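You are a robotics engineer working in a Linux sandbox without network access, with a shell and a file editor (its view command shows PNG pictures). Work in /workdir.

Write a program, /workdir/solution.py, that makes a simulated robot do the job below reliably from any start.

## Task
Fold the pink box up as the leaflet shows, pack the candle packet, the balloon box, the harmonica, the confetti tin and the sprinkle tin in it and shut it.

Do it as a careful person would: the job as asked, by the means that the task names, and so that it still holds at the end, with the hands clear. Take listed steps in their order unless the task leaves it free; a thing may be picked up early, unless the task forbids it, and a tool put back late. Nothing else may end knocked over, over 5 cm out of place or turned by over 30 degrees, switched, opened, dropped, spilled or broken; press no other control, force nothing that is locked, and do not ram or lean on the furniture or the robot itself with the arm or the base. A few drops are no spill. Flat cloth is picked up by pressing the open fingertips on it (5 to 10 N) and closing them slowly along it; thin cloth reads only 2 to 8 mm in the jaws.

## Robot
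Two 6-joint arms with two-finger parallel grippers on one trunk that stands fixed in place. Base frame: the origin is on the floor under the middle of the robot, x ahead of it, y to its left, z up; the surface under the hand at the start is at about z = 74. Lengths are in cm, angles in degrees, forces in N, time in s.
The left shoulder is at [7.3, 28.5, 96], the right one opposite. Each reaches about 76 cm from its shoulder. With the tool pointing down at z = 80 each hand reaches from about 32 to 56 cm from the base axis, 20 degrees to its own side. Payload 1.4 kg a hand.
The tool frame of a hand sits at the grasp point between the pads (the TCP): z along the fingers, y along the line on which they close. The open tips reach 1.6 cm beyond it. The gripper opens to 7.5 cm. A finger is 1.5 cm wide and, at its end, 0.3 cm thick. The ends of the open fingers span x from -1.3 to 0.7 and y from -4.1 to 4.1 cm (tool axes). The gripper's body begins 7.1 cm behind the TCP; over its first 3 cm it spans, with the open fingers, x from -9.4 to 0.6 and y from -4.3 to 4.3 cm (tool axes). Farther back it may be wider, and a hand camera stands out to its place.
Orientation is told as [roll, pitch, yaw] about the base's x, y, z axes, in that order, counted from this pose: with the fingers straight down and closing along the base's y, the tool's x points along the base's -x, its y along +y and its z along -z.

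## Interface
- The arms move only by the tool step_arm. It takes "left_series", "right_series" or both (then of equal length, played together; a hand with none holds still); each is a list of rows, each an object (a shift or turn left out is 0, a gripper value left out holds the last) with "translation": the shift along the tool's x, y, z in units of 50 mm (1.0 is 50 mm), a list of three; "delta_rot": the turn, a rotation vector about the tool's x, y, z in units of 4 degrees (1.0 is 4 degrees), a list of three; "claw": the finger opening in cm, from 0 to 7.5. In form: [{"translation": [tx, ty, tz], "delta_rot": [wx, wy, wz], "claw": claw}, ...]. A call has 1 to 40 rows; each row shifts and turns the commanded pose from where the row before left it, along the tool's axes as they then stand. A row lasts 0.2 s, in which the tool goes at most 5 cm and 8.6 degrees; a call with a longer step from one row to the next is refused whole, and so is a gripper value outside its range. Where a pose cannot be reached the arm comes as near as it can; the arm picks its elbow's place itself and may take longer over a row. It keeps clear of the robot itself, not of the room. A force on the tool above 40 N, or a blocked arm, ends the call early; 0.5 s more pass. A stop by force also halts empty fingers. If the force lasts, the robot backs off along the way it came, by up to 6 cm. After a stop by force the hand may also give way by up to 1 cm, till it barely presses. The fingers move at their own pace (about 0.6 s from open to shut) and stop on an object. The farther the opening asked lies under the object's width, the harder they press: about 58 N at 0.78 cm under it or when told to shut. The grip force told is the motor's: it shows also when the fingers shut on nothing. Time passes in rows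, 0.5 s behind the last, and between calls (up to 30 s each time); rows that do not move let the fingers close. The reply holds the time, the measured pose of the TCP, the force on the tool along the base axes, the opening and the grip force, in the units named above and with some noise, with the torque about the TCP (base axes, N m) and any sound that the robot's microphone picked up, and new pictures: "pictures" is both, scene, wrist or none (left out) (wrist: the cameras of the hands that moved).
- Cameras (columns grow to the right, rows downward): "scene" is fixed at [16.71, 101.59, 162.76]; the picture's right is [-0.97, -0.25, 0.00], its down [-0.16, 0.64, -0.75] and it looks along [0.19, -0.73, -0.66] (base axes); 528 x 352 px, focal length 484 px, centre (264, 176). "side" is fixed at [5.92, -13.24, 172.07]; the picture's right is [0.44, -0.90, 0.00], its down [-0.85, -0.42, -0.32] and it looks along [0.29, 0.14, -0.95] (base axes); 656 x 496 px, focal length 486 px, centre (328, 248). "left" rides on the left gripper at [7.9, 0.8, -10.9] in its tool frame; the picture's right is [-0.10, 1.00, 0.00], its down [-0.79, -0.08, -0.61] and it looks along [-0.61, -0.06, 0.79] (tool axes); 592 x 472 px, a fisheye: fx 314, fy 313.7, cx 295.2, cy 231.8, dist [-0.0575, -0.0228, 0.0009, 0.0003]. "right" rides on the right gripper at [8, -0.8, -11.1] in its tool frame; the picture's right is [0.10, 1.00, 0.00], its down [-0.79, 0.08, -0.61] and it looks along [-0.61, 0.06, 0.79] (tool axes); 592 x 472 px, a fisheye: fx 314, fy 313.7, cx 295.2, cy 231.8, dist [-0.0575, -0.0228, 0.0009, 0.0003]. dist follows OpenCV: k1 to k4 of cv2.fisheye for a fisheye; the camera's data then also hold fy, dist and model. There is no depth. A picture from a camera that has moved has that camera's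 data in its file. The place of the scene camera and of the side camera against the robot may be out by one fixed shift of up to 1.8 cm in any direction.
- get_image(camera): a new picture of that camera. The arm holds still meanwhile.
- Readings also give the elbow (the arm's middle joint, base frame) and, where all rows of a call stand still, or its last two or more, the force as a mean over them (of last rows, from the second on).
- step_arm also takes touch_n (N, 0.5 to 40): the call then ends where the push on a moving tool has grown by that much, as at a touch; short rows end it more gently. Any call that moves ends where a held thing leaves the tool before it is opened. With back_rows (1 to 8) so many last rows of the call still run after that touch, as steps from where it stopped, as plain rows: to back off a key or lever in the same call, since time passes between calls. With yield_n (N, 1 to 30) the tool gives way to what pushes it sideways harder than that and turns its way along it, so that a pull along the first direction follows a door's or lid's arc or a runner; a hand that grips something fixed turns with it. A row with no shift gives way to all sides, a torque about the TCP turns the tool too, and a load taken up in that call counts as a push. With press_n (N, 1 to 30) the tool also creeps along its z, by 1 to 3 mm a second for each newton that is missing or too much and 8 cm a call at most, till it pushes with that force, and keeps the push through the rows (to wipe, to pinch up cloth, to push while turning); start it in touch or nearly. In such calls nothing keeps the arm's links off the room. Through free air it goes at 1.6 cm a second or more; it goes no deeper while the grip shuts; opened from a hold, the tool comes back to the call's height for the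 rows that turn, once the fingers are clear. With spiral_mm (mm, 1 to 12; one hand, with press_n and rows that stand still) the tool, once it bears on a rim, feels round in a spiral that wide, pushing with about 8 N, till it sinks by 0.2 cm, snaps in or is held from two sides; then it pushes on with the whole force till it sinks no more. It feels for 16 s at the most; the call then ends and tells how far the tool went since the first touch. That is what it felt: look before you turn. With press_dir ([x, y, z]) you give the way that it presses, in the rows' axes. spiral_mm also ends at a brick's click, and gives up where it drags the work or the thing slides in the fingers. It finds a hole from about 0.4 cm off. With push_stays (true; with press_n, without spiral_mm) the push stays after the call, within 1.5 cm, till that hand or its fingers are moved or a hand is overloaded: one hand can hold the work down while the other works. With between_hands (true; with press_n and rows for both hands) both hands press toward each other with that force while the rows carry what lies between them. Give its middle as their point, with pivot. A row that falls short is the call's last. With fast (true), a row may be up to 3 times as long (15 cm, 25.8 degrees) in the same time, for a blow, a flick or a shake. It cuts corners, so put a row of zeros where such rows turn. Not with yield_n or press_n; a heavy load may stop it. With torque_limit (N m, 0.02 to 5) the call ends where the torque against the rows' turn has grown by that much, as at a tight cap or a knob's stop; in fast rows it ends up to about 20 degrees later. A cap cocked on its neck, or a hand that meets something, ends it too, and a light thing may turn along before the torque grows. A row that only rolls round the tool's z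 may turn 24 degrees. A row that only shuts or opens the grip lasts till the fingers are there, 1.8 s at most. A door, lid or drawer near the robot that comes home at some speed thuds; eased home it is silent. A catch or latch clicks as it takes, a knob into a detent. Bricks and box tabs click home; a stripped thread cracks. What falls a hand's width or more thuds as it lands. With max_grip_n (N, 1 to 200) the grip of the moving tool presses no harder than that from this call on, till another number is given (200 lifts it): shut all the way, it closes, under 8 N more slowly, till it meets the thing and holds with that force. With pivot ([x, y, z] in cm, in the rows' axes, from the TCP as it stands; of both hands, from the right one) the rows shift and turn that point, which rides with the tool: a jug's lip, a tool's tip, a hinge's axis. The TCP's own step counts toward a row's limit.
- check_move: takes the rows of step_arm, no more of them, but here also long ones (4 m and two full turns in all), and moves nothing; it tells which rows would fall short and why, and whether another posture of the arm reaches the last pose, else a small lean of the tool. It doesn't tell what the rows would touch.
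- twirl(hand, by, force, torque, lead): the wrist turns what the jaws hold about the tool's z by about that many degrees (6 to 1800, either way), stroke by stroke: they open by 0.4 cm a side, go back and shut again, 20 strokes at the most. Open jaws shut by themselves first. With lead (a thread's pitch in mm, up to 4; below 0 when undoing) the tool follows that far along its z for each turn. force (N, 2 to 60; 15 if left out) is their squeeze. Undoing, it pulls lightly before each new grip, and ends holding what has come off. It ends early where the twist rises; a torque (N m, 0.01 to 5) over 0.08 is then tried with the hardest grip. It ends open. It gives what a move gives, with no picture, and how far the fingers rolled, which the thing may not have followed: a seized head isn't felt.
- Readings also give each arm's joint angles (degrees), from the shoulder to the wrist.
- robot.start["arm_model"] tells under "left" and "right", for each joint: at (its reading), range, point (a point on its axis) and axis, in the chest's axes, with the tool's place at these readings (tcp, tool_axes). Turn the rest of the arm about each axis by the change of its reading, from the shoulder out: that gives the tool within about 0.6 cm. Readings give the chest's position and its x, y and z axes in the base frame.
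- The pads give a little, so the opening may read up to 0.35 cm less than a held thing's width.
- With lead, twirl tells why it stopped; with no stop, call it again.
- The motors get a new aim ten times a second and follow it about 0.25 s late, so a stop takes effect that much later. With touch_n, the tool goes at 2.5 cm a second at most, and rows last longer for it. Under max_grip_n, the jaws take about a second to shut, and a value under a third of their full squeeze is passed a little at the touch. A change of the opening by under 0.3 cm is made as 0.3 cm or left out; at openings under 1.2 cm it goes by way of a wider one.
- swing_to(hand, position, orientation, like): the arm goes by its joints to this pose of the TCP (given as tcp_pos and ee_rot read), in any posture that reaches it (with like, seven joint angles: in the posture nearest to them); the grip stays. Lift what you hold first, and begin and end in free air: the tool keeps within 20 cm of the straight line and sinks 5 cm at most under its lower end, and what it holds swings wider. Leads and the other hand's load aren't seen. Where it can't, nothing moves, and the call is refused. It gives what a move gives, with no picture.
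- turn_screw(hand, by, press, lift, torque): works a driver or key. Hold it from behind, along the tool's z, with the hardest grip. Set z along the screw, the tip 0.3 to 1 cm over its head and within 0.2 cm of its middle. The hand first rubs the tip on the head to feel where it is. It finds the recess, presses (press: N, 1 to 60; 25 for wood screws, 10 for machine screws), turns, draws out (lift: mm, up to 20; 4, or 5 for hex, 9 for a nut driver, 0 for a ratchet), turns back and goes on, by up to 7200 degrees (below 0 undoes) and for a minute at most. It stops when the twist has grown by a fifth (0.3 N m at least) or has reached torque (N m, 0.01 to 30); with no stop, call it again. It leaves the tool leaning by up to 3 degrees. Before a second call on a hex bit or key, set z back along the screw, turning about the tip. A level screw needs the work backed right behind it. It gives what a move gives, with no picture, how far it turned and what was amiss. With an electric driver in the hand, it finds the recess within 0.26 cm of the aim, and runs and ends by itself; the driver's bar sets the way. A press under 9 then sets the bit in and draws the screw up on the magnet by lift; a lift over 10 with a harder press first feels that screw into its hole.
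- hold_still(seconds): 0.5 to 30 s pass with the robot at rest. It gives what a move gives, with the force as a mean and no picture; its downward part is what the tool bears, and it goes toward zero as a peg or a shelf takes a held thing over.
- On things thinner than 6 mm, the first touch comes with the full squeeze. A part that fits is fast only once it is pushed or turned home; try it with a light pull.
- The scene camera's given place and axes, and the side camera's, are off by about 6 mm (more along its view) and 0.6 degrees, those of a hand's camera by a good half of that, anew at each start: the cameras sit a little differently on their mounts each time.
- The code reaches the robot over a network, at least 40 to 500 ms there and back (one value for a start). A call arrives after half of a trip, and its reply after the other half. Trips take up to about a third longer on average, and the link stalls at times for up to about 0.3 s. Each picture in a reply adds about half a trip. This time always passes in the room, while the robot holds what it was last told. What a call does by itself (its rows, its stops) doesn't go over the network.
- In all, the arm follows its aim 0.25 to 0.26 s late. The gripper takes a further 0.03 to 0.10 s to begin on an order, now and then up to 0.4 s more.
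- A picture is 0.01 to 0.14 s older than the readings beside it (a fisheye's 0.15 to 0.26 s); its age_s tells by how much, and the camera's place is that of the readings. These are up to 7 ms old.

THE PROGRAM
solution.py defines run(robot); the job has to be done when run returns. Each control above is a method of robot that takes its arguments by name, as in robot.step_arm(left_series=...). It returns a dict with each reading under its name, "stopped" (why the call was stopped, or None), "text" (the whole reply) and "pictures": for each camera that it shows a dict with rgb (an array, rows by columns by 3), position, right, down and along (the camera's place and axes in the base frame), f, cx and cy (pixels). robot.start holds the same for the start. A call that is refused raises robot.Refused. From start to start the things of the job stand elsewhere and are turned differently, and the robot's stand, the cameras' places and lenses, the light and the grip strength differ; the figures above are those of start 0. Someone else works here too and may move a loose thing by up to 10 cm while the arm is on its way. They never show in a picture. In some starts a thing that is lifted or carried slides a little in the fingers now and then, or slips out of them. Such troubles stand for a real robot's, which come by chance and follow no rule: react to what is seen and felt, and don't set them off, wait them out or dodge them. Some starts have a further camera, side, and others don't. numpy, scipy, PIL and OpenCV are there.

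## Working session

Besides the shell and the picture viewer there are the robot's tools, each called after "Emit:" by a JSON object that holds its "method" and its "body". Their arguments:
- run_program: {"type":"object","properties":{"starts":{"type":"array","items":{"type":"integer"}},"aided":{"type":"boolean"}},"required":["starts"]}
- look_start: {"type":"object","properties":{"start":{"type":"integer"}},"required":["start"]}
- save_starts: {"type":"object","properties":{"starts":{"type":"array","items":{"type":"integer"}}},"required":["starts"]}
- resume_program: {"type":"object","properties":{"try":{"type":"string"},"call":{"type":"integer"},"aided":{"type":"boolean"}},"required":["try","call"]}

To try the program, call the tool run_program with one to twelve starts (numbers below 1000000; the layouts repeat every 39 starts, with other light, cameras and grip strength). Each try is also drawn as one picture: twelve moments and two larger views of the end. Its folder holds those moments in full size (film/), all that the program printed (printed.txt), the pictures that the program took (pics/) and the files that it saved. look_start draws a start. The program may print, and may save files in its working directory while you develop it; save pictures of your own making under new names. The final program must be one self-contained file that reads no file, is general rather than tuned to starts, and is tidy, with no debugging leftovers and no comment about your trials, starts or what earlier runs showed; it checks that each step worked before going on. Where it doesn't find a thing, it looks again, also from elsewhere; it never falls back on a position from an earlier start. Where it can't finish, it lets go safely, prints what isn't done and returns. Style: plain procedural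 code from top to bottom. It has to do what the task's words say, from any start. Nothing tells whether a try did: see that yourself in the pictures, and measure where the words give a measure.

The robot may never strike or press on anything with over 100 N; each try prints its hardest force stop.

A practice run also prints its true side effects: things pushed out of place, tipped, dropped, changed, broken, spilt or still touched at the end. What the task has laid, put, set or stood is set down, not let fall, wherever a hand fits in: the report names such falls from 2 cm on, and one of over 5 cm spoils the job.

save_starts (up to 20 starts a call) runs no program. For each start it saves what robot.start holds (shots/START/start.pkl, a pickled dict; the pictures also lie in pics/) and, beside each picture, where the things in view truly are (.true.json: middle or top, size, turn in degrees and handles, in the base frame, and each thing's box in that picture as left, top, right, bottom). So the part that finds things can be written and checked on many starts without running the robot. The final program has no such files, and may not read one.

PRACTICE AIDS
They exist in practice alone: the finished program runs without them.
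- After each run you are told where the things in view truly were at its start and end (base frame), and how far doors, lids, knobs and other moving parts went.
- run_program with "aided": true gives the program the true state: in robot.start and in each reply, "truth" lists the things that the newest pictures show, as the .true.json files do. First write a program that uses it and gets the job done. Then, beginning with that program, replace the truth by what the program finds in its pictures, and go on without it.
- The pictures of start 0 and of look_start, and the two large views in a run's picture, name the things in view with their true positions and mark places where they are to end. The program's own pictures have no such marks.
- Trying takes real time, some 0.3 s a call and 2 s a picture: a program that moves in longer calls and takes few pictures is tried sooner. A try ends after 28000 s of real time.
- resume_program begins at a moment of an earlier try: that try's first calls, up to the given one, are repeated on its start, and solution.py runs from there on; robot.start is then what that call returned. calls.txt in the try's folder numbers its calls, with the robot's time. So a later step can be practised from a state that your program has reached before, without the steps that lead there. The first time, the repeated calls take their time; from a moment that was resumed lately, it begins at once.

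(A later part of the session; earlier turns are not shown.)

```bash
cd /workdir && cat src/4_fold.py
```

```text
# ---------------------------------------------------------------- folding with one hand

WIDTH = {'sideL': 3.9, 'sideR': 3.9, 'wingL': 2.88, 'wingR': 2.88, 'flap': 3., 'hood': 4.38}


def tip(flip, y=0.):
    return np.array([-.2, y * flip, 1.6])


def jaws(K, rise, place, flip, y=0., lean=0.):
    """Pose with the jaws across the crease K and a fingertip at a place of its cross-section.

    The hand stands at the angle rise over the unfolded panel and leans along the crease by lean;
    y picks the fingertip: half the opening, negative for the inner one.
    """
    return K @ at(rx(rise - 90) @ ry(lean) @ rz(90 - 90 * flip) @ DOWN, place, tip(flip, y))


def corner(lean):
    """How much deeper than its middle the lower corner of a leaning fingertip lies."""
    return .85 * sin(abs(lean))


def come(hand, pose, claw, *panels, height=6., or_else=()):
    """Hovers over pose(), which follows the box, looks, and comes down to it."""
    for _ in range(3):
        first = pose()
        hover(hand, first, claw, height)
        look(hand, *panels, or_else=or_else)
        if gap(first, pose())[0] < 2:
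            break
    go(hand, shift(pose(), [0, 0, 1]))
    go(hand, pose(), step=.6)


def pin(K, flip, rise, claw, depth, z=.07, force=0., pull=0., step=.9, rows=1, grip=True, **options):
    """Queues a pose of the left hand in which its inner fingertip presses the card at a depth behind the crease."""
    go('left', jaws(K, rise, [0, -depth, z], flip, -claw / 2), push=K[:3, :3] @ [0, -pull, -force], point=tip(flip, -claw / 2),
       claw=claw if grip else None, step=step, rows=rows, **options)


def pin_force(name):
    """How hard to pin the card; near the shoulder the joints' friction adds much to the force that is read."""
    return np.interp(np.linalg.norm((crease(name)[:3, 3] - shoulder('left'))[:2]), (20, 34), (21, 26))


def prise(name, flip, grip, level):
    """Gets a flat panel's edge off the table: the jaws squeeze it toward the crease and roll."""
    K, claw = crease(name), WIDTH[name] + 2.1
    force, pull = (31, 4) if name == 'flap' else (pin_force(name), 2)
    pin(K, flip, level, claw, 1.3, z=1)
    settle('left')
    pin(K, flip, level, claw, 1.3, step=.5)
    pin(K, flip, level, claw, 1.3, force=force, step=.5, rows=6)
    send()
    pin(K, flip, level, claw - .9, 1., force=force, pull=pull, step=2, grip=False)
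    go('left', push=None, claw=0)
    send(rest=4, max_grip_n=grip)
    rise = 122 if name == 'hood' else 114
    while rise > 100 and ease('left', jaws(K, rise, [0, -1, 0], flip, -claw / 2)) < 0:
        rise -= 2
    pin(K, flip, rise, opening('left'), 1., force=force, pull=pull, step=.4, rows=8, grip=False)
    arm['left']['claw'] = opening('left')
    pin(K, flip, rise, claw, 1., z=1.5, step=1)
    pin(K, flip, 90, 7.5, 2.4, z=2.5, step=2)
    send()
    go('left', rows=1)
    send(max_grip_n=200, rest=0)


def stroke(name, flip, peak):
    """Bends a raised panel further: the inner fingertip pins the card while the outer pad carries the edge round.

    The pad keeps the same spot on the edge all the way, since it would jam in sliding. Returns the angle aimed at.
    """
    K, width, start = crease(name), WIDTH[name], angle(name)
    steep = start > 55 and peak > 115
    over = .9 if steep else width * sin(start)
    lead = .25 if 18 < start and not steep else 0
    depth = 5.2 if steep else min(6.8 - width * cos(start), 3.5 if width < 3.5 else 3.)
    force = pin_force(name)

    def touch(a):
        c = over - lead * min(1, (a - start) / 50)
        _, y, z = polar(width, a) + [0, depth - .3, -.27]
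        rise = 90 + atan(z, y) - np.degrees(np.arcsin(min(c / np.hypot(y, z), 1)))
        if a < rise:
            return rise, np.sqrt(max(y * y + z * z - c * c, 0)) - .15
        _, y, z = polar(width - c, a) + [0, depth - .3, 0]
        return 90 + atan(z, y), np.hypot(y, z) - .15

    top = start
    while top < (peak if start > 18 or name == 'hood' else start + min(42, 28 + start)):
        rise, claw = touch(top + 1)
        if rise > 125 or ease('left', jaws(K, rise, [0, -depth, 0], flip, -claw / 2)) < 0:
            break
        top += 1
    wide = min(7.5, width * cos(start) + depth + .7 + steep)
    pin(K, flip, 88, wide, depth, z=1.5, step=2)
    pin(K, flip, 88, wide, depth, step=.5)
    pin(K, flip, 88, wide, depth, force=force, step=.5, rows=6)
    send()
    if steep:
        pin(K, flip, touch(start)[0], wide, depth, force=force)
    else:
        pin(K, flip, 88, depth - .45 + width * cos(start), depth, force=force, pull=3, step=.5, rows=2)
    for a in np.linspace(start, top, max(3, int((top - start) / 15)) + 1)[1:]:
        load = np.interp(a, (90, 135), (force, 17)) if peak > 115 else force
        pin(K, flip, *touch(a), depth, force=load, pull=np.interp(a, (100, 160), (5 if 'wing' in name else 4, 0)),
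            most_sag=15.5 if 'wing' in name else 12.5)
    if top > 150:
        claw = touch(180)[1]
        for rise, z in ((90, .2), (87, .1), (86.5, .05)):
            go('left', jaws(K, rise, [0, -depth, z], flip, -claw / 2), push=[0, 0, -20], point=tip(flip), claw=claw, step=.9, rows=2)
    for a in np.arange(top, 95, -22)[1:]:
        pin(K, flip, *touch(a), depth, force=load)
    pin(K, flip, touch(min(top, 110))[0], 7.5, depth, force=load, rows=4)
    pin(K, flip, 90, 7.5, depth, z=1.5, step=1)
    pin(K, flip, 90, 7.5, depth, z=2.5, step=2)
    send()
    return top


def bending_ease(name, flip):
    upright, *tilted = (ease('left', jaws(crease(name), rise, [0, y, z], flip)) for rise, y, z in ((88, 1.4, 2.5), (106, -1, 0), (120, -1, 0)))
    return min(upright, tilted[0]) + max(tilted[1], 0) / 5


def best_flip(name):
    return max((1, -1), key=lambda flip: bending_ease(name, flip))


def bend(name, peak, goal, place=None):
    """Bends a panel of the flat blank up, stroke by stroke, till it rests at the angle goal; the box is kept near place."""
    if place:
        bring(*place)
    flip, grips = best_flip(name), cycle({'flap': (24, 28, 20), 'hood': (19, 23, 16)}.get(name, (17, 21, 14)))
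    levels = cycle((86.5, 86.5, 83, 89.5))
    peaks = cycle(peak + np.array([2, 5, 8, 11]) if name == 'flap' else [peak])

    def ready():
        return jaws(crease(name), 90, [0, -2.4, 2.5], flip, -3.75)

    def done():
        if gap(arm['left']['aim'], ready())[0] > 3.5:
            come('left', ready, 7.5, height=4)
            send()
        look('left', name)
        return angle(name) >= goal

    def action():
        if place and np.linalg.norm(world['box'][:2, 3] - place) > 3:
            bring(*place)
        elif angle(name) < 4:
            prise(name, flip, next(grips), next(levels))
        else:
            stroke(name, flip, next(peaks) if angle(name) > 33 else min(peak, 114))

    insist(f'folding the {name}', done, action, tries=24)
    lift_off('left', 5)


def carry(name, box):
    """Slides the box to another place, holding it by a raised side."""
    rise = min(90, angle(name) + 33)
    claw = min(5.6, 3.9 * sin(max(rise - angle(name), 0)) + 2.6)
    deep = .7 + claw * cos(rise) / sin(rise) / 1.5

    def grip(flip, off=0., out=deep, K=None):
        return jaws(crease(name) if K is None else K, rise, polar(out, rise, off), flip)

    there = box @ inv(world['box']) @ crease(name)
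    flip, _ = choose('left', lambda flip, _: [grip(flip), grip(flip, K=there)], (0,))
    come('left', lambda: grip(flip, claw / 2 - .9, 4.5), claw, height=3)
    go('left', grip(flip, claw / 2 - .9), step=1.2)
    go('left', grip(flip, .3), claw=1.6, step=.4)
    go('left', grip(flip), claw=0)
    wait('left', 2)
    send()
    if not .03 < opening('left') < 1:
        raise Trouble('the side is not between the fingers')
    world['box'] = box
    go('left', grip(flip), push=[0, 0, -1], step=2, rows=3)
    wait('left', 2)
    go('left', grip(flip, claw / 2 - .9, deep + .2), claw=claw, step=1, rows=3)
    go('left', above('left', grip(flip, claw / 2 - .9, 5), 2.5))
    send()
    look('left', name)


def bring(x, y, yaw=0, within=2.):
    """Puts the box at a place unless it is there already; taking hold of a low side shoves it, which is allowed for."""
    box, name = frame(rz(yaw), [x, y, TABLE]), 'sideL' if angle('sideL') > 25 else 'sideR'
    miss = -crease(name)[:3, 1] * np.interp(angle(name), (30, 55), (2.3, 0))

    def action():
        aim = shift(box, -miss)
        carry(name, aim)
        miss[:] = np.clip(world['box'] - aim, -2.5, 2.5)[:3, 3]

    insist('moving the box', lambda: gap(box, world['box'])[0] < within and gap(box, world['box'])[1] < 3 * within, action)


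def sweep_ear(end):
    """Swings a front ear in: one fingertip pins the floor near its corner and the other goes round it."""
    sx, name = (-1 if end == 'L' else 1), 'front ear' + end

    def pose(heading, claw, flip, z=0.):
        out = np.array([sx * cos(heading), -sin(heading), 0])
        K = world['box'] @ frame(np.c_[np.cross(out, [0, 0, 1]), out, [0, 0, 1]], [sx * 7.45, -4.33, .2 + z])
        return jaws(K, 94, [0, 0, 0], flip, -claw / 2)

    flip, _ = choose('left', lambda flip, _: [pose(heading, 4, flip) for heading in (38, 100)], (0,))
    come('left', lambda: pose(38, 7.5, flip), 7.5)
    go('left', push=[0, 0, -25], point=tip(flip, -3.75), step=.5, rows=3)
    send()
    for heading, claw in ((48, 6.), (65, 5.), (85, 3.5), (100, 2.), (100, .8)):
        go('left', pose(heading, claw, flip), push=[0, 0, -25], point=tip(flip, -claw / 2), claw=claw, step=.5)
    send()
    go('left', pose(100, 6, flip), push=[0, 0, -25], point=tip(flip, -3), claw=6, step=.9, rows=3)
    go('left', pose(100, 6, flip, 1), step=1)
    go('left', pose(100, 6, flip, 7))
    send()
    look('left', name)


# ---------------------------------------------------------------- the front wall, with both hands

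FALLEN = [{'front': front, 'top': 50, 'inner': inner, 'sideL': 55, 'sideR': 55, 'front earL': 61, 'front earR': 61}
          for front, inner in ((30, 0), (48, 0), (48, 20))]
SPRUNG = {'front': 51, 'top': 42, 'inner': 52, 'sideL': 65, 'sideR': 65, 'front earL': 75, 'front earR': 75}
FRONT_FLIP, FRONT_LEAN = -1, 30


def swing(hand, K, pose, point, goal, force, skew, stride=18):
    """Pushes a panel round its crease; pose(a) puts the finger on it at angle a, and the push grows while the panel lags."""
    def spoke(T):
        return put(inv(K) @ T, point)[1:]

    grid = np.arange(goal - 160, goal + 40, 5.)
    table = np.degrees(np.unwrap([np.arctan2(*spoke(pose(a))[::-1]) for a in grid]))

    def reached():
        return float(np.interp((atan(*spoke(where(hand))[::-1]) - table[20] + 180) % 360 - 180 + table[20], table, grid))

    now, push = reached(), force / 2
    for k in range(28):
        aim = min(goal, now + (stride if k else stride / 2))
        direction = polar(-push * np.tan(np.radians(skew(now))), np.interp((now + aim) / 2, grid, table), -push)
        go(hand, pose(aim), push=K[:3, :3] @ direction, point=point, step=.6, rows=4)
        send(may_stall=True)
        now = reached()
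        if now > goal - 4:
            break
        lag = 1.5 * np.radians(aim - now) * np.hypot(*spoke(where(hand)))
        push = float(np.clip(push + (0 if k else force / 2) + np.clip(lag, -.7, 1.3), 0, 14))
    return now


def anchor():
    """The left hand pins the back of the floor, leaning away from the right one."""
    def pose():
        return jaws(world['box'] @ frame(rz(180), [1, 3.5, THICK]), 128, [0, 0, .15], -1, 0, 5)

    come('left', pose, 0, or_else=[SPRUNG, *FALLEN] if angle('front') > 12 else [])
    go('left', push=[0, 0, -22], step=.5, rows=3)
    send()


def front_jaws(rise, y, z, claw, side=1):
    """Pose of the right hand with its outer (side 1) or inner fingertip at a place before the front crease."""
    return jaws(crease('front'), rise, np.r_[0, y, z] + polar(corner(FRONT_LEAN), rise), FRONT_FLIP, side * claw / 2, FRONT_LEAN)


def front_step(rise, y, z, pull=0., lift=0., claw=7.5, side=1, **options):
    go('right', front_jaws(rise, y, z, claw, side), push=crease('front')[:3, :3] @ [0, -pull, lift],
       point=tip(FRONT_FLIP, side * claw / 2), claw=claw, step=.6, **options)


def crease_front():
    """The right hand takes the hood and pulls the front wall up by it, so that a finger finds room under the wall."""
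    def pose(a, out=0.):
        rise = a + np.interp(a, (0, 75), (52, 22))
        return jaws(crease('front'), rise, polar(WALL, a) + polar(1.1 + corner(FRONT_LEAN) + out, rise), FRONT_FLIP, 0, FRONT_LEAN)

    come('right', lambda: pose(angle('front'), 3.8), 4.5, height=2)
    go('right', pose(angle('front')), claw=2.6, step=.9)
    settle('right')
    go('right', claw=0)
    wait('right', 3)
    send()
    if not .03 < opening('right') < 1:
        raise Trouble('the hood is not between the fingers')
    peak = swing('right', crease('front'), pose, (0, 0, 1.6), 75, 4, lambda a: 0)
    for a in (55, 35):
        go('right', pose(a), step=.6)
    go('right', claw=5, step=1, rows=3)
    go('right', pose(35, 4.5), claw=7.5)
    world['angles'].update(front=.5 * (peak - 15), top=45)
    if peak < 60:
        raise Trouble('the front wall has not come up')


def hold_front():
    """The right hand's outer finger holds the front wall upright while the inner one pins the floor."""
    come('right', lambda: front_jaws(66, 5, 1.5, 7.5), 7.5, height=5)
    extra = np.zeros(6)
    for rise, y, z, pull, lift, claw in ((66, 4.2, .7, 0, 0, 7.5), (70, 2.3, .7, 0, 0, 7.5), (82, 1.9, 1.1, 3, 1.5, 7.5),
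                                         (90, 1., 1.3, 5, 1, 6.4), (91, .05, 1., 6, 0, 5.4), (91, .05, .3, 6, 0, 5.4)):
        front_step(rise, y, z, pull, lift, claw, more=extra)
        send()
        extra = extra + .6 * lack('right')
    front_step(91, -5.35, .13, 6, -17, 5.4, -1, more=extra, rows=4)
    front_step(91, -5.35, .13, 0, -17, 5.4, -1, rows=2)
    send()
    world['angles'].update({'front': 87, 'top': 49, 'sideL': 53, 'sideR': 54, 'front earL': 105, 'front earR': 105})


def stand_near_side(beyond):
    """Stands the near side upright, so that its ear slips under the wall top."""
    def pose(y, z=2.7):
        return jaws(crease('sideL', 4.2), 90, [0, y, z], 1, 0, 45)

    come('left', lambda: pose(1.8), 4.6, height=5, or_else=FALLEN)
    if angle('front') < 70:
        raise Trouble('the front wall has slipped off the finger')
    settle('left')
    go('left', pose(-beyond), claw=3.6, step=.4, push=crease('sideL')[:3, :3] @ [0, -2, 0])
    wait('left', 2)
    go('left', pose(.6, 3), claw=4, step=.6)
    go('left', pose(1., 7))
    send()
    world['angles'].update({'sideL': 75, 'front earL': 95})


def stand_far_side():
    """Stands the far side upright likewise, with one fingertip on the floor."""
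    def pose(claw, z=.13):
        return jaws(crease('sideR', -4.2), 92, [0, -4.2, z + corner(32)], -1, -claw / 2, -32)

    def press(claw, pull=0., **options):
        go('left', pose(claw), push=crease('sideR')[:3, :3] @ [0, -pull, -22], point=tip(-1, -claw / 2), claw=claw, **options)

    come('left', lambda: pose(7.5, 1), 7.5, 'sideL')
    settle('left')
    go('left', pose(7.5), step=.5)
    press(7.5, step=.5, rows=4)
    press(4.3, 3, step=.4)
    send()
    press(7.5, 3, step=.8, rows=3)
    lift_off('left')
    world['angles'].update({'sideR': 78, 'front earR': 94})
    look('left', 'sideR')


def stand_sides():
    for beyond in (1.5, 1.9, 2.3):
        if angle('sideL') < 74.5:
            stand_near_side(beyond)
        stand_far_side()
        if min(angle('sideL'), angle('sideR')) >= 74.5:
            return


def roll_hood():
    """The left fingertip rolls the inner wall over the ears, till the right hand's inner finger can take it."""
    K = crease('front') @ frame(p=[-5.8, -.15, 4.1])

    def pose(a, rise=None, by=(0, 0, 0)):
        place = polar(np.interp(a, (130, 170), (3.3, 2.9)), a) + by
        return jaws(K, rise or np.interp(a, (130, 180, 265), (152, 148, 144)), place, -1, 0, -3) @ frame(rz(12))

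    go('left', pose(110, 152, [0, -5, 4]), claw=0, joint=True)
    go('left', pose(118, 152, [0, 0, 1.3]), step=1.5)
    settle('left')
    go('left', pose(125, 152), step=.5)
    send()
    if swing('left', K, pose, tip(-1), 222, 5, lambda a: max(10, 165 - a), stride=16) < 213:
        raise Trouble('the inner wall has not rolled over')


def squeeze_front():
    """The right hand takes the inner wall over from the left one and closes it on the front wall."""
    go('left', push=None, more=-.45 * arm['left']['sag'], rows=3)
    send()
    for claw in (5.4, 3.2):
        front_step(90, .1, .7, claw=claw, rows=4)
        send()
    go('left', step=1, rows=2)
    go('left', shift(arm['left']['aim'], [0, 0, 4]))
    send()
    pinch_front()


def pinch_front():
    for claw in (2.4, 1.7, 1.2, .9):
        front_step(90, .1, .7, claw=claw, rows=2)
    send()
    go('right', claw=0)
    wait('right', 3)
    send(max_grip_n=45)
    if not .7 < opening('right') < 1.1:
        raise Trouble('the doubled wall is not between the fingers')
    world['angles'].update({**LOCKED, 'top': 72, 'inner': 106})
    world['box'] = world['box'] @ frame(p=[0, put(inv(world['box']) @ where('right'), [0, 0, 1.6])[1] + 6.32, 0])


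def regrip_front():
    """Takes hold of a front wall that stands doubled, with its tabs beside their slots."""
    aside('left')
    come('right', lambda: front_jaws(90, 1., .9, 3.6), 3.6)
    front_step(90, .1, .7, claw=3.2, rows=3)
    pinch_front()
    hover('left', ridge_finger(1.5), 0, height=4)


def ridge_finger(z):
    return jaws(crease('front', -6.5), 150, [0, -.3, WALL + .55 + z], -1, 0, -5)


def catch_tabs():
    """The left fingertip bears on the wall top while the right hand eases its grip, so that the tabs drop into their slots."""
    go('left', ridge_finger(1.5))
    go('left', ridge_finger(1))
    settle('left')
    go('left', ridge_finger(0), step=.3)
    go('left', push=[0, 0, -13], rows=6)
    send(may_stall=True)
    go('right', push=[0, 0, -20], rows=5)
    for grip in (45, 24, 14, 9, 6):
        go('right', push=None, claw=0, rows=2)
        send(max_grip_n=grip)
    go('right', rows=3)
    go('right', claw=1.7, step=1, rows=3)
    go('right', claw=7.5, step=1, rows=5)
    wait('right', 2)
    send(max_grip_n=200)
    lift_off('right', 5.2)
    go('right', shift(arm['right']['aim'], world['box'][:3, :3] @ [0, -9, .5]))
    send()
    lift_off('left', 4)
    send()
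    aside('right')


def press_home():
    """Presses the top of the front wall till the tabs click into their slots."""
    def pose(flip, z=0.):
        return jaws(crease('front') @ frame(rz(90), [0, -.45, WALL + .1]), 90, [0, 0, z], flip)

    flip, _ = choose('left', lambda flip, _: [pose(flip)], (0,))
    come('left', lambda: pose(flip, 1.4), 0, or_else=[SPRUNG])
    if angle('inner') < 80:
        raise Trouble('the tabs have not caught')
    settle('left')
    go('left', pose(flip), step=.3)
    for force in (10, 20, 30):
        go('left', push=[0, 0, -force], rows=4)
    send()
    lift_off('left')
    if 'click' in world['heard']:
        world['angles'].update(LOCKED)
    look('left', or_else=[SPRUNG])
    world['locked'] = 'click' in world['heard'] and angle('inner') > 80


def lock_front():
    """Rolls the front wall over the ears and locks it, going on from wherever an earlier attempt has left it."""
    if angle('inner') < 80:
        world['heard'] = ''
        anchor()
        if angle('front') < 25:
            crease_front()
        hold_front()
        go('left', step=1, rows=2)
        go('left', shift(arm['left']['aim'], world['box'][:3, :3] @ [0, 5, 7]))
        stand_sides()
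        roll_hood()
        squeeze_front()
        catch_tabs()
    elif 'click' not in world['heard']:
        regrip_front()
        catch_tabs()
    press_home()


# ---------------------------------------------------------------- the back wall and the lid

def side_grip(flip, out=0.):
    return jaws(crease('sideR', 1.7 + out), 90, [0, 0, 3.1 + out], flip, 0, 45 if flip < 0 else 37)


def hold_side(flip):
    """The right hand takes the far side near the front and holds the box down; with flip 1 it is clear of the lid's way."""
    come('right', lambda: side_grip(flip, 1.5), 3., height=4)
    settle('right')
    go('right', side_grip(flip), step=.6)
    go('right', claw=0)
    wait('right', 3)
    send()
    if not .03 < opening('right') < 1:
        raise Trouble('the side is not between the fingers')
    go('right', push=[0, 0, -10], rows=3)
    send()


def free_side(flip):
    go('right', rows=3)
    go('right', claw=2.5)
    wait('right', 2)
    go('right', side_grip(flip, 1.8), step=1)
    go('right', shift(side_grip(flip, 3), -5 * world['box'][:3, 1]))
    send()


def tuck_ear(end):
    """Folds a back ear flat against its side, so that it springs back no further than square."""
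    sx, name = (-1 if end == 'L' else 1), 'back ear' + end
    start = angle(name) - 38

    def pose(a, flip, lean, z=2.3):
        return jaws(world['box'] @ frame(rz(90), [sx * (9.65 - 2.9 * sin(a)), 6.33 + 2.9 * cos(a), z]), 90, [0, 0, 0], flip, 0, lean)

    way = choose('left', lambda *way: [pose(start, *way, 9), pose(start, *way), pose(90, *way), pose(155, *way)], (0, 15, -15) if end == 'L' else (0, 15, 25, 35))
    come('left', lambda: pose(start, *way), 0)
    settle('left')
    axes = world['box'][:3, :3]
    for a in np.linspace(start, 150, 9)[1:]:
        go('left', pose(a, *way), step=1., push=axes @ [-sx * cos(a), -sin(a), 0])
    go('left', pose(157, *way), push=axes @ [sx * 2.5, 0, 0], rows=2)
    send()
    go('left', pose(140, *way), rows=2)
    go('left', pose(140, *way, 9))
    go('left', claw=7.5, rows=3)
    wait('left', 2)
    world['angles'][name] = 90
    look('left', name)


def lid_pose(total):
    """The lid's pose when it has turned by so much in all: the back wall stands up first."""
    back = min(total, 88)
    return world['box'] @ folded({'back': back, 'lid': total - back})['lid']


def lid_turn():
    return angle('back') + angle('lid')


def lift_lid():
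    """Raises back wall and lid by a wing, far enough for a finger to get under them."""
    def pose(total, flip, z=1.1):
        return jaws(lid_pose(total) @ frame(rz(90), [-9.22, 17.5, 0]), 90, [0, 0, z], flip, 0, 35)

    flip, _ = choose('left', lambda flip, _: [pose(total, flip) for total in (0, 30, 56)], (0,))
    come('left', lambda: pose(lid_turn(), flip), 3)
    settle('left')
    go('left', claw=0)
    wait('left', 4)
    send(max_grip_n=20)
    for total in np.linspace(lid_turn(), 56, 11)[1:]:
        go('left', pose(total, flip), step=1.5, push=lid_pose(total)[:3, 2] * 1.5)
    for total in (49, 42, 35):
        go('left', pose(total, flip), step=1.5)
    go('left', claw=3)
    wait('left', 2)
    go('left', pose(35, flip, 7))
    send(max_grip_n=200)
    world['angles'].update(back=12)
    look('left', 'back')


def lid_finger(total, flip, lean, off=0.):
    """Pose of the left hand with its fingertips on the outside of the lid, near the flap."""
    rise, inward = np.interp(total, (30, 170), (55, 63)), np.interp(total, (100, 140), (2.3, 3))
    place = put(inv(world['box']) @ lid_pose(total), [0, 23, 0]) - polar(inward, max(total, rise + 23), -.3 - off)
    return jaws(world['box'], rise, place, flip, 0, lean)


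def push_lid(goal, last):
    """Puts a finger behind the lid and pushes it round to goal. Returns the flip and lean, which serve up to last."""
    way = choose('left', lambda *way: [lid_finger(total, *way) for total in (lid_turn(), goal, last)], (0, 15, -15, 30, -30))
    come('left', lambda: lid_finger(lid_turn(), *way, 2.5), 0)
    go('left', lid_finger(lid_turn(), *way, 1), step=1.5)
    for total in np.linspace(lid_turn(), goal, int((goal - lid_turn()) / 10) + 2)[1:]:
        go('left', lid_finger(total, *way), push=lid_pose(total)[:3, 2] * 2, step=1.2)
    send()
    return way


def stand_lid():
    """Creases the back wall and the lid, and lets them spring back to where they rest."""
    way = push_lid(115, 115)
    for total in (110, 90, 70, 55):
        go('left', lid_finger(total, *way), step=1.5)
    go('left', lid_finger(55, *way, 3))
    lift_off('left')
    go('left', claw=7.5, rows=3)
    world['angles'].update(back=42, lid=7)
    look('left', 'back')


def horn(rise, flip, depth=.8, by=(0, 0, 0)):
    """Pose and opening of the right hand with its inner finger hooked over the front wall like a shoehorn."""
    claw = (.8 * cos(rise) + .93) / sin(rise) + .2
    return jaws(world['box'] @ frame(rz(180), [0, -5.85, 4.18]), rise, polar(-depth, rise) + by, flip, -claw / 2), claw


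def hook_front():
    flip, _ = choose('right', lambda flip, _: [horn(38, flip)[0], horn(68, flip)[0]], (0,))
    come('right', lambda: horn(38, flip, by=(0, 3, 1.5))[0], horn(38, flip)[1], height=3)
    go('right', horn(38, flip, by=(0, .7, .4))[0], step=1)
    settle('right')
    go('right', horn(38, flip, by=(0, -.3, .3))[0], step=.4)
    send()
    world['box'] = shift(world['box'], .15 * world['box'][:3, 1])
    go('right', horn(38, flip)[0], rows=3)
    send()
    return flip


def shut_lid():
    """The left hand lowers the lid while the right one guides the flap in behind the front wall."""
    def lower(total, down, back=.3, rows=3):
        go('left', shift(lid_finger(total, *way), back * world['box'][:3, 1]), push=[0, 0, -down], step=.8, rows=rows)
        send()

    def guide(rise):
        pose, claw = horn(rise, flip)
        go('right', pose, push=2 * world['box'][:3, 1], point=(0, 0, -2), claw=claw, step=.5, rows=3)
        send()

    def stuck():
        return (where('left') - arm['left']['aim'])[2, 3]

    def reached():
        return 170 + (lid_finger(170, *way) - where('left'))[2, 3] / .163

    hold_side(1)
    way = push_lid(142, 175)
    free_side(1)
    lower(150, 1, 0)
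    world['angles'].update(back=86, lid=64)
    flip = hook_front()
    lower(156, 1, 0)
    for rise in (48, 58, 68):
        guide(rise)
    for total in (158, 163, 168, 172, 174, 176, 178, 180):
        lower(total, 2.5)
        if stuck() > (.7 if total < 165 else 2):
            guide(77)
            lower(total + 2, 2.5)
        elif total == 168:
            guide(68)
        if reached() > 170.5 or stuck() > 2.6:
            break
    last = 180 if reached() > 168 else int(reached()) + 6
    lower(max(last - 6, reached() + 1), 2)
    go('right', horn(60, flip, depth=-.7)[0], claw=2.2, step=.5, rows=4)
    go('right', horn(60, flip, depth=-4)[0])
    send()
    if last == 180:
        lower(180, 3)
        lower(180, 7)
    for total in (180, 177, 172, 165, 155, 135, 115, 95):
        if total <= last:
            lower(total, 0, rows=2)
    go('left', lid_finger(95, *way, 3))
    lift_off('left')
    go('right', claw=7.5)
    lift_off('right', 5)
    world['angles'].update(back=50, lid=45)
    aside('left')


def lid_is_shut():
    """Whether the box has the outline of a shut one, and none of the coloured things shows."""
    states = [{'back': back, 'lid': lid, 'flap': flap} for back, lid, flap in ((87, 95, 84), (85, 78, 60), (83, 55, 55), (60, 50, 55), (45, 25, 55))]
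    showing = set(find_things(review('right', or_else=states), eye('right'))) - {'harmonica'}
    if lid_turn() < 173 or showing:
        world['angles']['lid'] = min(angle('lid'), 80)
        look('right', 'back', 'lid')
        return False
    return True
```

```bash
cd /workdir && cat src/6_main.py && python tools/an.py 130 | tail -40
```

```text
# ---------------------------------------------------------------- the job

LEFT_SPOT, MIDDLE_SPOT = 27., 14.


def prepare():
    begin()
    find_blank()
    aside('right')
    survey('left')
    survey('right')
    scan_table(THINGS, 5)
    world['room'] = table_room()
    world['near'], world['far'] = table_edges()


def spot(wish, inward=8., outward=12.):
    """The x nearest to a wish at which the box's middle keeps so far from the table's edge and from the leaflet."""
    return float(max(min(wish, world['far'] - outward), world['near'] + inward))


def raise_sides():
    first = max(('sideL', 'sideR'), key=lambda name: bending_ease(name, best_flip(name)) + 2 * (name == 'sideL'))
    if bending_ease(first, best_flip(first)) < 16:
        bend(first, 110, 29)
        bring(spot(np.clip(world['box'][0, 3], 40, 44), 11, 15), LEFT_SPOT, within=3)
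    bend(first, 110, 53)
    if first == 'sideL':
        bend('sideR', 110, 53, (spot(39, 8, 15), LEFT_SPOT))
    else:
        bend('sideL', 110, 53, (spot(42, 11.5), LEFT_SPOT - 3))


def fold_front_ears():
    for end in 'LR':
        bring(spot(40, 10.5), LEFT_SPOT)
        insist('folding a front ear', lambda: angle('front ear' + end) > 55, lambda: sweep_ear(end))


def crease_hood():
    bend('hood', 114, 45, (spot(40), LEFT_SPOT))


def close_front():
    def action():
        if angle('front') > 12:
            review('left', or_else=[SPRUNG, *FALLEN])
        bring(*place)
        lock_front()

    place = spot(40, 6.5), MIDDLE_SPOT
    bring(*place)
    world['places'].append(world['box'])
    survey('left', VIEWS[1:4])
    survey('right')
    insist('locking the front wall', lambda: world.get('locked'), action)


def crease_lid():
    bend('flap', 104, 53, (spot(40, 7, 13), MIDDLE_SPOT))
    bend('wingR', 160, 87, (spot(39.5, 8, 14), MIDDLE_SPOT))
    bend('wingL', 160, 87, (spot(42, 11.5, 11.5), MIDDLE_SPOT))


def raise_back():
    def ears_in():
        return min(angle('back earL'), angle('back earR')) > 85

    def action():
        if ears_in():
            review('left', 'back')
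        bring(spot(40), min(12, 52 - spot(40)), within=1.6)
        aside('left')
        hold_side(-1)
        for end in 'RRRLLL':
            if angle('back ear' + end) <= 85:
                tuck_ear(end)
        if ears_in() and lid_turn() < 25:
            lift_lid()
        if ears_in():
            stand_lid()
        free_side(-1)

    insist('raising the back wall', lambda: angle('back') > 33, action)


def place_box():
    aside('right')
    bring(spot(40), 2.5, 10)
    aside('left')


def pack_all():
    def all_inside():
        note_things(review('right'), 'right')
        return all(on_floor(T[:3, 3]) for T in world['things'].values())

    def action():
        for name in THINGS:
            pack(name)

    insist('packing the things', all_inside, action)


def shut():
    def action():
        if gap(world['box'], frame(rz(10), [spot(40), 2.5, TABLE]))[0] > 3.5:
            place_box()
        shut_lid()

    insist('shutting the lid', lid_is_shut, action, tries=5)
    for hand in HANDS:
        aside(hand)


STEPS = [prepare, clear_way, raise_sides, fold_front_ears, crease_hood, close_front, crease_lid, raise_back, place_box, pack_all, shut]


def run(the_robot):
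    global robot
    robot = the_robot
    try:
        for step in STEPS:
            step()
    except (Trouble, Unfinished) as why:
        recover()
        print(f'Not done: {why}')
55: hold_front:FORCE
56: move_thing(harmonica):the harmonica is not between the fingers | scan_table:there is no way to take the harmonica | raise_sid:strokex10 | stroke(sideR):FORCE | crease_li:prisex4 | crease_li:strokex19 | stroke(wingR):FORCE | push_lid[458 back=49(41) @40,13/-0 e1.0]
57: move_thing(harmonica):the harmonica is not between the fingers | raise_sid:strokex9 | crease_ho:strokex5 | stroke(hood):FORCE | stroke(wingL)[397 wL=38(91) @43,13/-4] | raise_bac:tuck_earx3 | lift_lid[443 @40,12/1 again]
58: raise_sid:strokex9 | crease_ho:strokex5 | push_lid[492 lid=-4(6) @41,3/10 again]
59: clear_way:move_thingx6 | move_thing(confetti tin):row 3 (row 3: the arm would meet the robot's bo | move_thing(confetti tin):row 3 (row 3: the arm would meet the robot's bo | fold_fron:sweep_earx3 | sweep_ear(L):FORCE | stroke(wingL)[386 wL=42(91)] | pack_all:move_thingx7 | scan_table:the harmonica is not where it was seen
60: raise_sid:strokex11 | stroke(sideL):FORCE | crease_ho:strokex5 | push_lid[518 lid=-4(6) @41,3/11 again]
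61: move_thing(confetti tin):the confetti tin is not between the fingers | push_lid[496 lid=-3(6) @41,3/11 again] | hook_front[506 @40,3/11 again]
63: raise_sid:strokex9 | stroke(sideR):FORCE | crease_ho:strokex5
83: fold_fron:sweep_earx3 | sweep_ear(R):FORCE | sweep_ear(R)[129 feR=0(57) @41,29/1] | close_fro:carryx2 | hold_front:FORCE
87: crease_ho:strokex5 | crease_front[203 again] | move_thing(candle packet):the candle packet is not between the fingers
89: raise_sid:strokex12 | stroke(sideL)[131 sL=57 again] | stroke(sideR):FORCE | stroke(sideR):FORCE | crease_ho:strokex5 | close_fro:carryx2 | hold_front:FORCE | crease_li:prisex7 | raise_bac:tuck_earx3 | move_thing(harmonica):stopped in row 8 (right hand): the held thing l
144: raise_sid:strokex27 | carry(sideL):the left hand cannot reach its aim | recover[94 @55,7/-28 e0.9 again] | stroke(sideL):the left hand cannot reach its aim | stroke(sideL):FORCE | stroke(sideL):FORCE | FAILED folding the sideL ['raise_sides', 'bend', 'insist'] r
```

```bash
cd /workdir && cat src/1_arm.py
```

```text
"""Folds the pink mailer box from its flat blank, packs five party things into it and shuts it.

Lengths are in cm, angles in degrees, forces in N; poses are 4 x 4 matrices.
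The box's frame lies under the middle of its floor, with x along the front wall and y toward the lid.
"""
from contextlib import suppress
from itertools import cycle, product

import cv2
import numpy as np
from scipy.ndimage import map_coordinates
from scipy.optimize import least_squares
from scipy.spatial.transform import Rotation

HANDS = ('left', 'right')
SIGN = {'left': -1, 'right': 1}
TABLE = 74.0

robot = None
arm = {hand: {'base': np.zeros(3)} for hand in HANDS}      # calibration, aim and queued rows of each arm
world = {'angles': {}, 'things': {}, 'shots': []}     # the latest reply and all that has been seen


class Trouble(Exception):
    """A move or a look went wrong; the step may be tried again."""


class Unfinished(Exception):
    """A step could not be done."""


# ---------------------------------------------------------------- geometry

def sin(a):
    return np.sin(np.radians(a))


def cos(a):
    return np.cos(np.radians(a))


def atan(y, x):
    return np.degrees(np.arctan2(y, x))


def rx(a):
    return np.array([[1, 0, 0], [0, cos(a), -sin(a)], [0, sin(a), cos(a)]])


def ry(a):
    return np.array([[cos(a), 0, sin(a)], [0, 1, 0], [-sin(a), 0, cos(a)]])


def rz(a):
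    return np.array([[cos(a), -sin(a), 0], [sin(a), cos(a), 0], [0, 0, 1]])


def turn(vector):
    return cv2.Rodrigues(np.radians(np.array(vector, float)))[0]


def rotvec(R):
    return np.degrees(Rotation.from_matrix(R).as_rotvec())


def frame(R=np.eye(3), p=(0, 0, 0)):
    T = np.eye(4)
    T[:3, :3], T[:3, 3] = R, p
    return T


def inv(T):
    return frame(T[:3, :3].T, -T[:3, :3].T @ T[:3, 3])


def put(T, points):
    return np.asarray(points, float) @ T[:3, :3].T + T[:3, 3]


def shift(T, by):
    return frame(T[:3, :3], T[:3, 3] + by)


def at(R, place, point=(0, 0, 1.6)):
    """The pose with axes R that has its own point (the fingertips) at a place."""
    return frame(R, np.asarray(place, float) - R @ np.asarray(point, float))


def gap(A, B):
    return np.linalg.norm(A[:3, 3] - B[:3, 3]), np.linalg.norm(rotvec(A[:3, :3].T @ B[:3, :3]))


def blend(A, B, s, about=(0, 0, 1.6)):
    R = A[:3, :3] @ turn(s * rotvec(A[:3, :3].T @ B[:3, :3]))
    return at(R, (1 - s) * put(A, about) + s * put(B, about), about)


def yaw_of(T):
    return atan(T[1, 0], T[0, 0])


# ---------------------------------------------------------------- the arms

DOWN = np.diag([-1., 1., -1.])
FLANGE = np.array([[0, 0, 1.], [0, 1, 0], [-1, 0, 0]])
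LIMITS = np.array([[-148, 173], [-88, 118], [2, 175], [-88, 88], [2, 178], [-118, 118.]])
STIFFNESS = np.radians([80, 80, 80, 10, 10, 10.])       # N m per degree
PLAY = np.array([.25, .75, .45, .38, .4, .4])           # how far friction lets a joint trail
BACKLASH = np.array([-.15, -.05, 0, 0, -.05, -.05])

# Forearm, wrist and hand as balls (x, y, z, radius); the last two are the fingers.
BALLS = [np.array([(x, 0, 5 + x / 24, 4.) for x in np.linspace(2, 24.5, 7)]),
         np.array([(7.4, 0, 5, 4.3), (3.5, 0, 3, 3.8), (7.4, 0, 0, 4.2)]),
         np.array([(-4.4, 0, -13, 3.5), (-4.4, 0, -10, 3.5),
                   *[(x, y, -8.5, 2.2) for x in (-7.5, -4.4, -1.3) for y in (-3, 3)],
                   (8, 0, -11.5, 2.5), (4, 0, -12, 1.5), (-2, 0, -4.5, 2.5), (-.7, 0, -1.5, 1.3)])]
RADII = np.concatenate([b[:, 3] for b in BALLS])


def other(hand):
    return HANDS[hand == 'left']


def shoulder(hand):
    return np.array([6., -30. * SIGN[hand], 96.]) + arm[hand]['base']


def bearing(hand, place):
    return atan(place[1] - shoulder(hand)[1], place[0] - shoulder(hand)[0])


def links(hand, q):
    """Frames of forearm, wrist and tool, and a point on and the axis of each joint."""
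    g = SIGN[hand]
    A = rz(g * q[0])
    B = A @ ry(q[1])
    C = B @ ry(q[2] - 90)
    D = C @ ry(q[3])
    E = D @ rz(-g * (q[4] - 90))
    F = E @ rx(g * q[5])
    p2 = shoulder(hand) + A @ [2, 0, 0]
    p3 = p2 + B @ [0, 0, 26.4]
    p4 = p3 + C @ [24.5, 0, 6.]
    p5 = p4 + D @ [7.4, 0, 0]
    frames = [frame(C, p3), frame(D, p4), frame(F @ FLANGE, p5 + F @ [16.63, 0, -4.4])]
    axes = np.array([[0, 0, g], A[:, 1], A[:, 1], A[:, 1], -g * D[:, 2], g * E[:, 0]])
    return frames, np.array([shoulder(hand), p2, p3, p4, p5, p5]), axes


def pose_of(hand, q):
    return links(hand, q)[0][2]


def pose_told(hand, q):
    """The pose that the robot tells, and is to be told, for joint readings."""
    return shift(pose_of(hand, q), -arm[hand]['base'])


def joints_told(hand, T):
    return joints_of(hand, shift(T, arm[hand]['base']))


def joints_of(hand, T):
    """Joint angles for a tool pose, or None where it is too far."""
    g = SIGN[hand]
    F = T[:3, :3] @ FLANGE.T
    wrist = T[:3, 3] - F @ [16.63, 0, -4.4] - shoulder(hand)
    swing = atan(wrist[1], wrist[0])
    G = rz(-swing) @ F
    side = np.degrees(np.arcsin(np.clip(G[1, 0], -1, 1)))
    pitch = (atan(-G[2, 0], G[0, 0]) + 100) % 360 - 100
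    X = (ry(pitch) @ rz(side)).T @ G
    u = np.hypot(wrist[0], wrist[1]) - 2 - 7.4 * cos(pitch)
    v = wrist[2] + 7.4 * sin(pitch)
    upper, fore = 26.4, np.hypot(24.5, 6)
    c = (u * u + v * v - upper ** 2 - fore ** 2) / (2 * upper * fore)
    if abs(c) > 1:
        return None
    elbow = np.degrees(np.arccos(c))
    q2 = atan(u, v) - atan(fore * sin(elbow), upper + fore * c)
    q3 = elbow + atan(6, 24.5)
    return np.array([g * swing, q2, q3, pitch - q2 - q3 + 90, 90 - g * side, g * atan(X[2, 1], X[1, 1])])


def margin(q):
    return -99 if q is None else float(np.min(np.minimum(q - LIMITS[:, 0], LIMITS[:, 1] - q)))


def balls(hand, q):
    return np.concatenate([put(T, b[:, :3]) for T, b in zip(links(hand, q)[0], BALLS)])


def clearance(hand, q):
    """Room between an arm and the other one."""
    A, B = balls(hand, q), balls(other(hand), joints_of(other(hand), arm[other(hand)]['aim']))
    return float((np.linalg.norm(A[:, None] - B[None], axis=2) - RADII[:, None] - RADII).min())


def trunk_room(hand, q):
    """Room between a hand and the plate that the arms stand on; the camera may pass over its edge."""
    x, _, z = (balls(hand, q - arm[hand]['offset']) - arm[hand]['base']).T
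    x[-4:-2] += np.clip(2 * (z[-4:-2] - 86), 0, 6)
    return (x - RADII)[7:].min() - 17


def ease(hand, T):
    """How comfortably a hand takes a pose: below 0 it cannot, from 15 on it is at ease."""
    q = joints_of(hand, T)
    if q is None:
        return -99
    table_room = (balls(hand, q)[:-2, 2] - RADII[:-2]).min() - TABLE - .3
    return min(15, margin(q), q[2] - 25, 3 * clearance(hand, q), 6 * trunk_room(hand, q), 10 * table_room)


def choose(hand, poses, leans=(0, 15, 30, 38, -15, -30)):
    """The flip and lean of the hand at which all of poses(flip, lean) are easiest."""
    ways = [(flip, lean) for flip in (1, -1) for lean in leans]
    return max(ways, key=lambda way: min(ease(hand, T) for T in poses(*way)) - abs(way[1]) / 10)


def tool(heading, lean=0, tilt=0, spin=0):
    return rz(heading) @ ry(-lean) @ rx(tilt) @ rz(spin) @ DOWN


def read_joints(hand):
    now = world['now']
    roll, pitch, yaw = now[hand + '_ee_rot']
    q = joints_told(hand, frame(rz(yaw) @ ry(pitch) @ rx(roll) @ DOWN, now[hand + '_tcp_pos']))
    coarse = np.delete(np.array(now[hand + '_joint angles'], float), 2)
    return q if q is not None and np.abs(q - coarse).max() < .5 else coarse


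def true_joints(hand):
    return read_joints(hand) + arm[hand]['offset'] + BACKLASH * arm[hand]['way']


def where(hand):
    return pose_of(hand, true_joints(hand))


def opening(hand):
    return world['now'][hand + '_grip_width']


def friction(q):
    return np.array([.25, .42 + .45 * max(0, sin(q[1])), .45, .38, .4, .4])


def sag(hand, q, force, point):
    """The joints' deflection while a point of the tool exerts a force."""
    frames, points, axes = links(hand, q)
    return (axes * np.cross(put(frames[2], point) - points, force)).sum(1) / 100 / STIFFNESS


# ---------------------------------------------------------------- moving

def row_between(A, B):
    D = inv(A) @ B
    return {'translation': (D[:3, 3] / 5).tolist(), 'delta_rot': (rotvec(D[:3, :3]) / 4).tolist()}


def rows_between(A, B, least=1):
    distance, angle = gap(A, B)
    count = max(least, int(max(distance / 4.9, angle / 8.4)) + 1)
    way = [blend(A, B, s, (0, 0, 0)) for s in np.linspace(0, 1, count + 1)]
    return [row_between(a, b) for a, b in zip(way, way[1:])]


def row_pose(row):
    return frame(turn(4 * np.array(row['delta_rot'])), 5 * np.array(row['translation']))


def still():
    return {'translation': [0., 0., 0.], 'delta_rot': [0., 0., 0.]}


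def rest_here(hand):
    """Takes the place where the arm stands as its command."""
    arm[hand].update(command=pose_told(hand, read_joints(hand)), aim=where(hand), sag=np.zeros(6), lead=np.zeros(6), rows=[])


def sync(hand):
    """Gives the arm a command that is known exactly."""
    q = read_joints(hand)
    T = pose_told(hand, q)
    rest_here(hand)
    try:
        world['now'] = robot.swing_to(hand=hand, position=T[:3, 3].tolist(), like=np.insert(q, 2, 0).tolist(),
                                      orientation=Rotation.from_matrix(T[:3, :3] @ DOWN).as_euler('xyz', degrees=True).tolist())
    except robot.Refused:
        pass


def go(hand, T=None, push=(0, 0, 0), point=(0, 0, 1.6), claw=None, step=3., rows=1, joint=False, more=0, most_sag=12.5):
    """Queues rows that take a hand to T, where a point of it exerts the force push (None: the same as before).

    The joints are soft, so the command leads each one by its friction and by its sag under that force.
    In steps under 2 cm the fingers move along with the rows, else they start at once.
    """
    a = arm[hand]
    A = a['aim']
    T = A if T is None else T
    qa, qb = joints_of(hand, A), joints_of(hand, T)
    if margin(qb) < 0 or qa is None:
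        raise Trouble(f'the {hand} hand cannot reach its aim')
    sag0, claw0, last = a['sag'], a['claw'], qa + a['sag']
    sag1 = more + (sag0 if push is None else sag(hand, qb, np.asarray(push, float), point))
    sag1 = sag1 / max(1, np.abs(sag1).max() / most_sag)
    while trunk_room(hand, qb + sag1) < min(1.5, trunk_room(hand, qb) - .1):
        sag1 = .93 * sag1

    def between(s):
        return pose_of(hand, qa + (qb - qa) * s) if joint else blend(A, T, s)

    fine = [between(s) for s in np.linspace(0, 1, 9)]
    longest = max(max(d / step, t / 5.5) for d, t in map(gap, fine, fine[1:]))
    count = max(rows, int(np.ceil(8 * longest)), int(np.ceil(np.abs(sag1 - sag0).max() / 2.5)))
    shares = [i / count for i in range(1, count + 1)]
    if step >= 2 and count >= 3:
        shares[-1:] = [1 - .4 / count, 1 - .1 / count, 1]
    for s in shares:
        q = joints_of(hand, between(s))
        if margin(q) < 0:
            raise Trouble(f'the {hand} hand cannot pass on its way')
        q = q + sag0 + (sag1 - sag0) * s
        a['lead'] = np.clip(a['lead'] + 6 * (q - last), -PLAY, PLAY)
        command = pose_told(hand, q - a['offset'] + a['lead'] / PLAY * (friction(q) - BACKLASH))
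        a['rows'] += rows_between(a['command'], command)
        a['command'], last = command, q
        if claw is not None:
            a['rows'][-1]['claw'] = a['claw'] = float(np.clip(claw if step >= 2 else claw0 + (claw - claw0) * s, 0, 7.5))
    a.update(aim=T, sag=sag1, way=a['lead'] / PLAY)


def wait(hand, rows=1):
    arm[hand]['rows'] += [still() for _ in range(rows)]


def command_before(hand, rows):
    """The command as it stands while the last rows are not yet played."""
    command = arm[hand]['command']
    for row in rows[::-1]:
        command = command @ inv(row_pose(row))
    return command


def rejoin(hand, done, left):
    """Rows that lead back into a series which ended early."""
    rows = rows_between(pose_told(hand, read_joints(hand)), command_before(hand, left), 4)
    claws = [row['claw'] for row in done if 'claw' in row]
    if claws:
        rows[-1]['claw'] = claws[-1]
    return rows + left


def send(rest=1, may_stall=False, **options):
    """Plays the queued rows of both hands. After a stall that is allowed for, the way back to the command is queued."""
    queue = {hand: arm[hand]['rows'] for hand in HANDS if arm[hand]['rows']}
    for hand in queue:
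        arm[hand]['rows'] = []
    for _ in range(12):
        if not queue:
            return
        count = max(map(len, queue.values())) + rest
        queue = {hand: rows + [still()] * (count - len(rows)) for hand, rows in queue.items()}
        try:
            world['now'] = robot.step_arm(**{hand + '_series': rows[:40] for hand, rows in queue.items()}, **options)
        except robot.Refused as why:
            for hand in queue:
                arm[hand]['rows'] = queue[hand]
            raise Trouble(f'a move was refused: {why}')
        world['heard'] += str(world['now'].get('heard') or '')
        why = world['now']['stopped'] or next((str(v) for k, v in world['now'].items() if 'out of reach' in k), None)
        if not why:
            queue, rest = {hand: rows[40:] for hand, rows in queue.items() if count > 40}, 0
        elif 'left the tool' in why and not world.get('carrying'):
            done = int(why.split()[3])
            for hand in HANDS:
                if hand in queue or np.abs(arm[hand]['sag']).max() > .3:
                    queue[hand] = rejoin(hand, queue.get(hand, [])[:done], queue.get(hand, [])[done:])
                else:
                    rest_here(hand)
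        elif 'blocked' in why and may_stall:
            for hand in sorted(HANDS, key=lambda hand: hand in queue):
                send()
                arm[hand]['rows'] = rejoin(hand, [], [])
            return
        else:
            break
    for hand in HANDS:
        if world['now']['stopped']:
            rest_here(hand)
        elif hand in queue:
            sync(hand)
    raise Trouble(why)


def settle(hand):
    """Corrects each joint by its reading till the free fingertips are where they were sent."""
    send()
    a = arm[hand]
    for _ in range(3):
        if np.linalg.norm(put(where(hand), [0, 0, 1.6]) - put(a['aim'], [0, 0, 1.6])) < .15:
            return
        q, error, command = read_joints(hand), lack(hand), joints_told(hand, a['command'])
        if command is None:
            return
        large = np.abs(error) > [.08, .12, .12, .25, .25, .3]
        way = np.where(large, np.sign(error), a['way'])
        better = np.where((command - q) * error > 0, command + error, q + error + way * friction(q))
        T = pose_told(hand, np.where(large, better, command))
        a.update(rows=rows_between(a['command'], T), command=T, way=way, lead=way * PLAY)
        send()


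def lack(hand):
    return joints_of(hand, arm[hand]['aim']) - true_joints(hand)


def above(hand, T, rise):
    """T raised, leaning outward as far as the reach needs."""
    heading, place = bearing(hand, T[:3, 3]), put(T, [0, 0, 1.6]) + [0, 0, rise]
    for lean in range(0, 60, 3):
        U = at(rz(heading) @ ry(-lean) @ rz(-heading) @ T[:3, :3], place)
        q = joints_of(hand, U)
        if margin(q) > 3 and q[2] > 35:
            return U
    return shift(T, [0, 0, rise])


def lift_off(hand, rise=8):
    """Unloads a hand and raises it."""
    go(hand, step=1, rows=2)
    go(hand, above(hand, arm[hand]['aim'], rise))


def route(hand, T, claw=None):
    """Goes to T by the joints, bending the way round the other arm if need be."""
    qa, qb = joints_of(hand, arm[hand]['aim']), joints_of(hand, T)
    if qa is None or margin(qb) < 0:
        raise Trouble(f'the {hand} hand cannot reach its aim')
    ways = []
    for aside_by in (0, 5, 10, 15):
        for outward in (0, 7, 14):
            bulge = np.array([-aside_by, outward, -1.3 * outward, .3 * outward, 0, 0])
            way = [qa + (qb - qa) * s + bulge * min(1, 3 * s, 3 - 3 * s) for s in np.linspace(0, 1, 10)]
            room = min(min(2.5, clearance(hand, q), trunk_room(hand, q), margin(q), q[2] - 20) for q in way[1:-1])
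            ways.append((room - (aside_by + outward) / 100, way[3::3] if bulge.any() else way[-1:]))
    for q in max(ways, key=lambda way: way[0])[1]:
        go(hand, pose_of(hand, q), claw=claw, joint=True)


def hover(hand, T, claw=None, height=6.):
    """Brings a hand over the pose T, passing high enough over the box."""
    A = arm[hand]['aim']
    card = card_points()
    for level in np.arange(max(TABLE + 9, T[2, 3] + height), TABLE + 26, 3.):
        start, end = above(hand, A, level - A[2, 3]) if level > A[2, 3] + .5 else A, above(hand, T, level - T[2, 3])
        qa, qb = joints_of(hand, start), joints_of(hand, end)
        if qa is None or qb is None or min(room_over(card, hand, qa + (qb - qa) * s) for s in np.linspace(.1, .9, 9)) > .5:
            break
    if start is not A:
        go(hand, start)
    route(hand, end, claw)
    if level > T[2, 3] + height + 3:
        go(hand, above(hand, T, height))
    send()


def room_over(points, hand, q):
    """Room between a hand, its open fingers included, and some points."""
    tips = put(pose_of(hand, q), [(0, y, z) for y in (-4, 0, 4) for z in (.6, -2)])
    centres, radii = np.r_[balls(hand, q)[7:], tips], np.r_[RADII[7:], np.ones(6)]
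    return float((np.linalg.norm(centres[:, None] - points[None], axis=2) - radii[:, None]).min())


def aside(hand):
    """Takes a hand out of the other one's way."""
    place = np.array([32, -38 * SIGN[hand], TABLE + 18])
    hover(hand, frame(tool(bearing(hand, place)), place), height=0)


def recover():
    """After a move that went wrong: sets down what is carried, lets go and takes both hands away."""
    def drop_rows():
        for hand in HANDS:
            if arm[hand]['rows']:
                arm[hand].update(command=command_before(hand, arm[hand]['rows']), aim=where(hand), rows=[])

    def slacken(hand):
        command = arm[hand]['command']
        rest_here(hand)
        if gap(command, arm[hand]['command'])[0] > 1.5:
            arm[hand]['rows'] = rows_between(command, arm[hand]['command'], 4)
            send()
        else:
            arm[hand]['command'] = command

    def set_down(hand):
        if hand == carrying and opening(hand) > 1.5:
            go(hand, shift(where(hand), [0, 0, TABLE + .8 - put(where(hand), [0, 0, 1.6])[2]]), step=.8)
            send(touch_n=12)

    def let_go(hand):
        if arm[hand]['aim'][2, 3] < TABLE + 12:
            go(hand, claw=min(7.5, opening(hand) + 1.5))
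            wait(hand, 2)
            go(hand, above(hand, arm[hand]['aim'], 8), step=1.5)
            send(max_grip_n=200)

    carrying = world.pop('carrying', None)
    for move, hand in product((slacken, set_down, let_go, sync, aside), HANDS):
        drop_rows()
        with suppress(Trouble):
            move(hand)
    drop_rows()


def insist(what, done, action, tries=4):
    """Repeats an action till a look shows that it has worked."""
    for attempt in range(tries + 1):
        try:
            if done():
                return
            if attempt < tries:
                action()
        except Trouble as why:
            print(f'{what}: {why}')
            recover()
    raise Unfinished(what)
```

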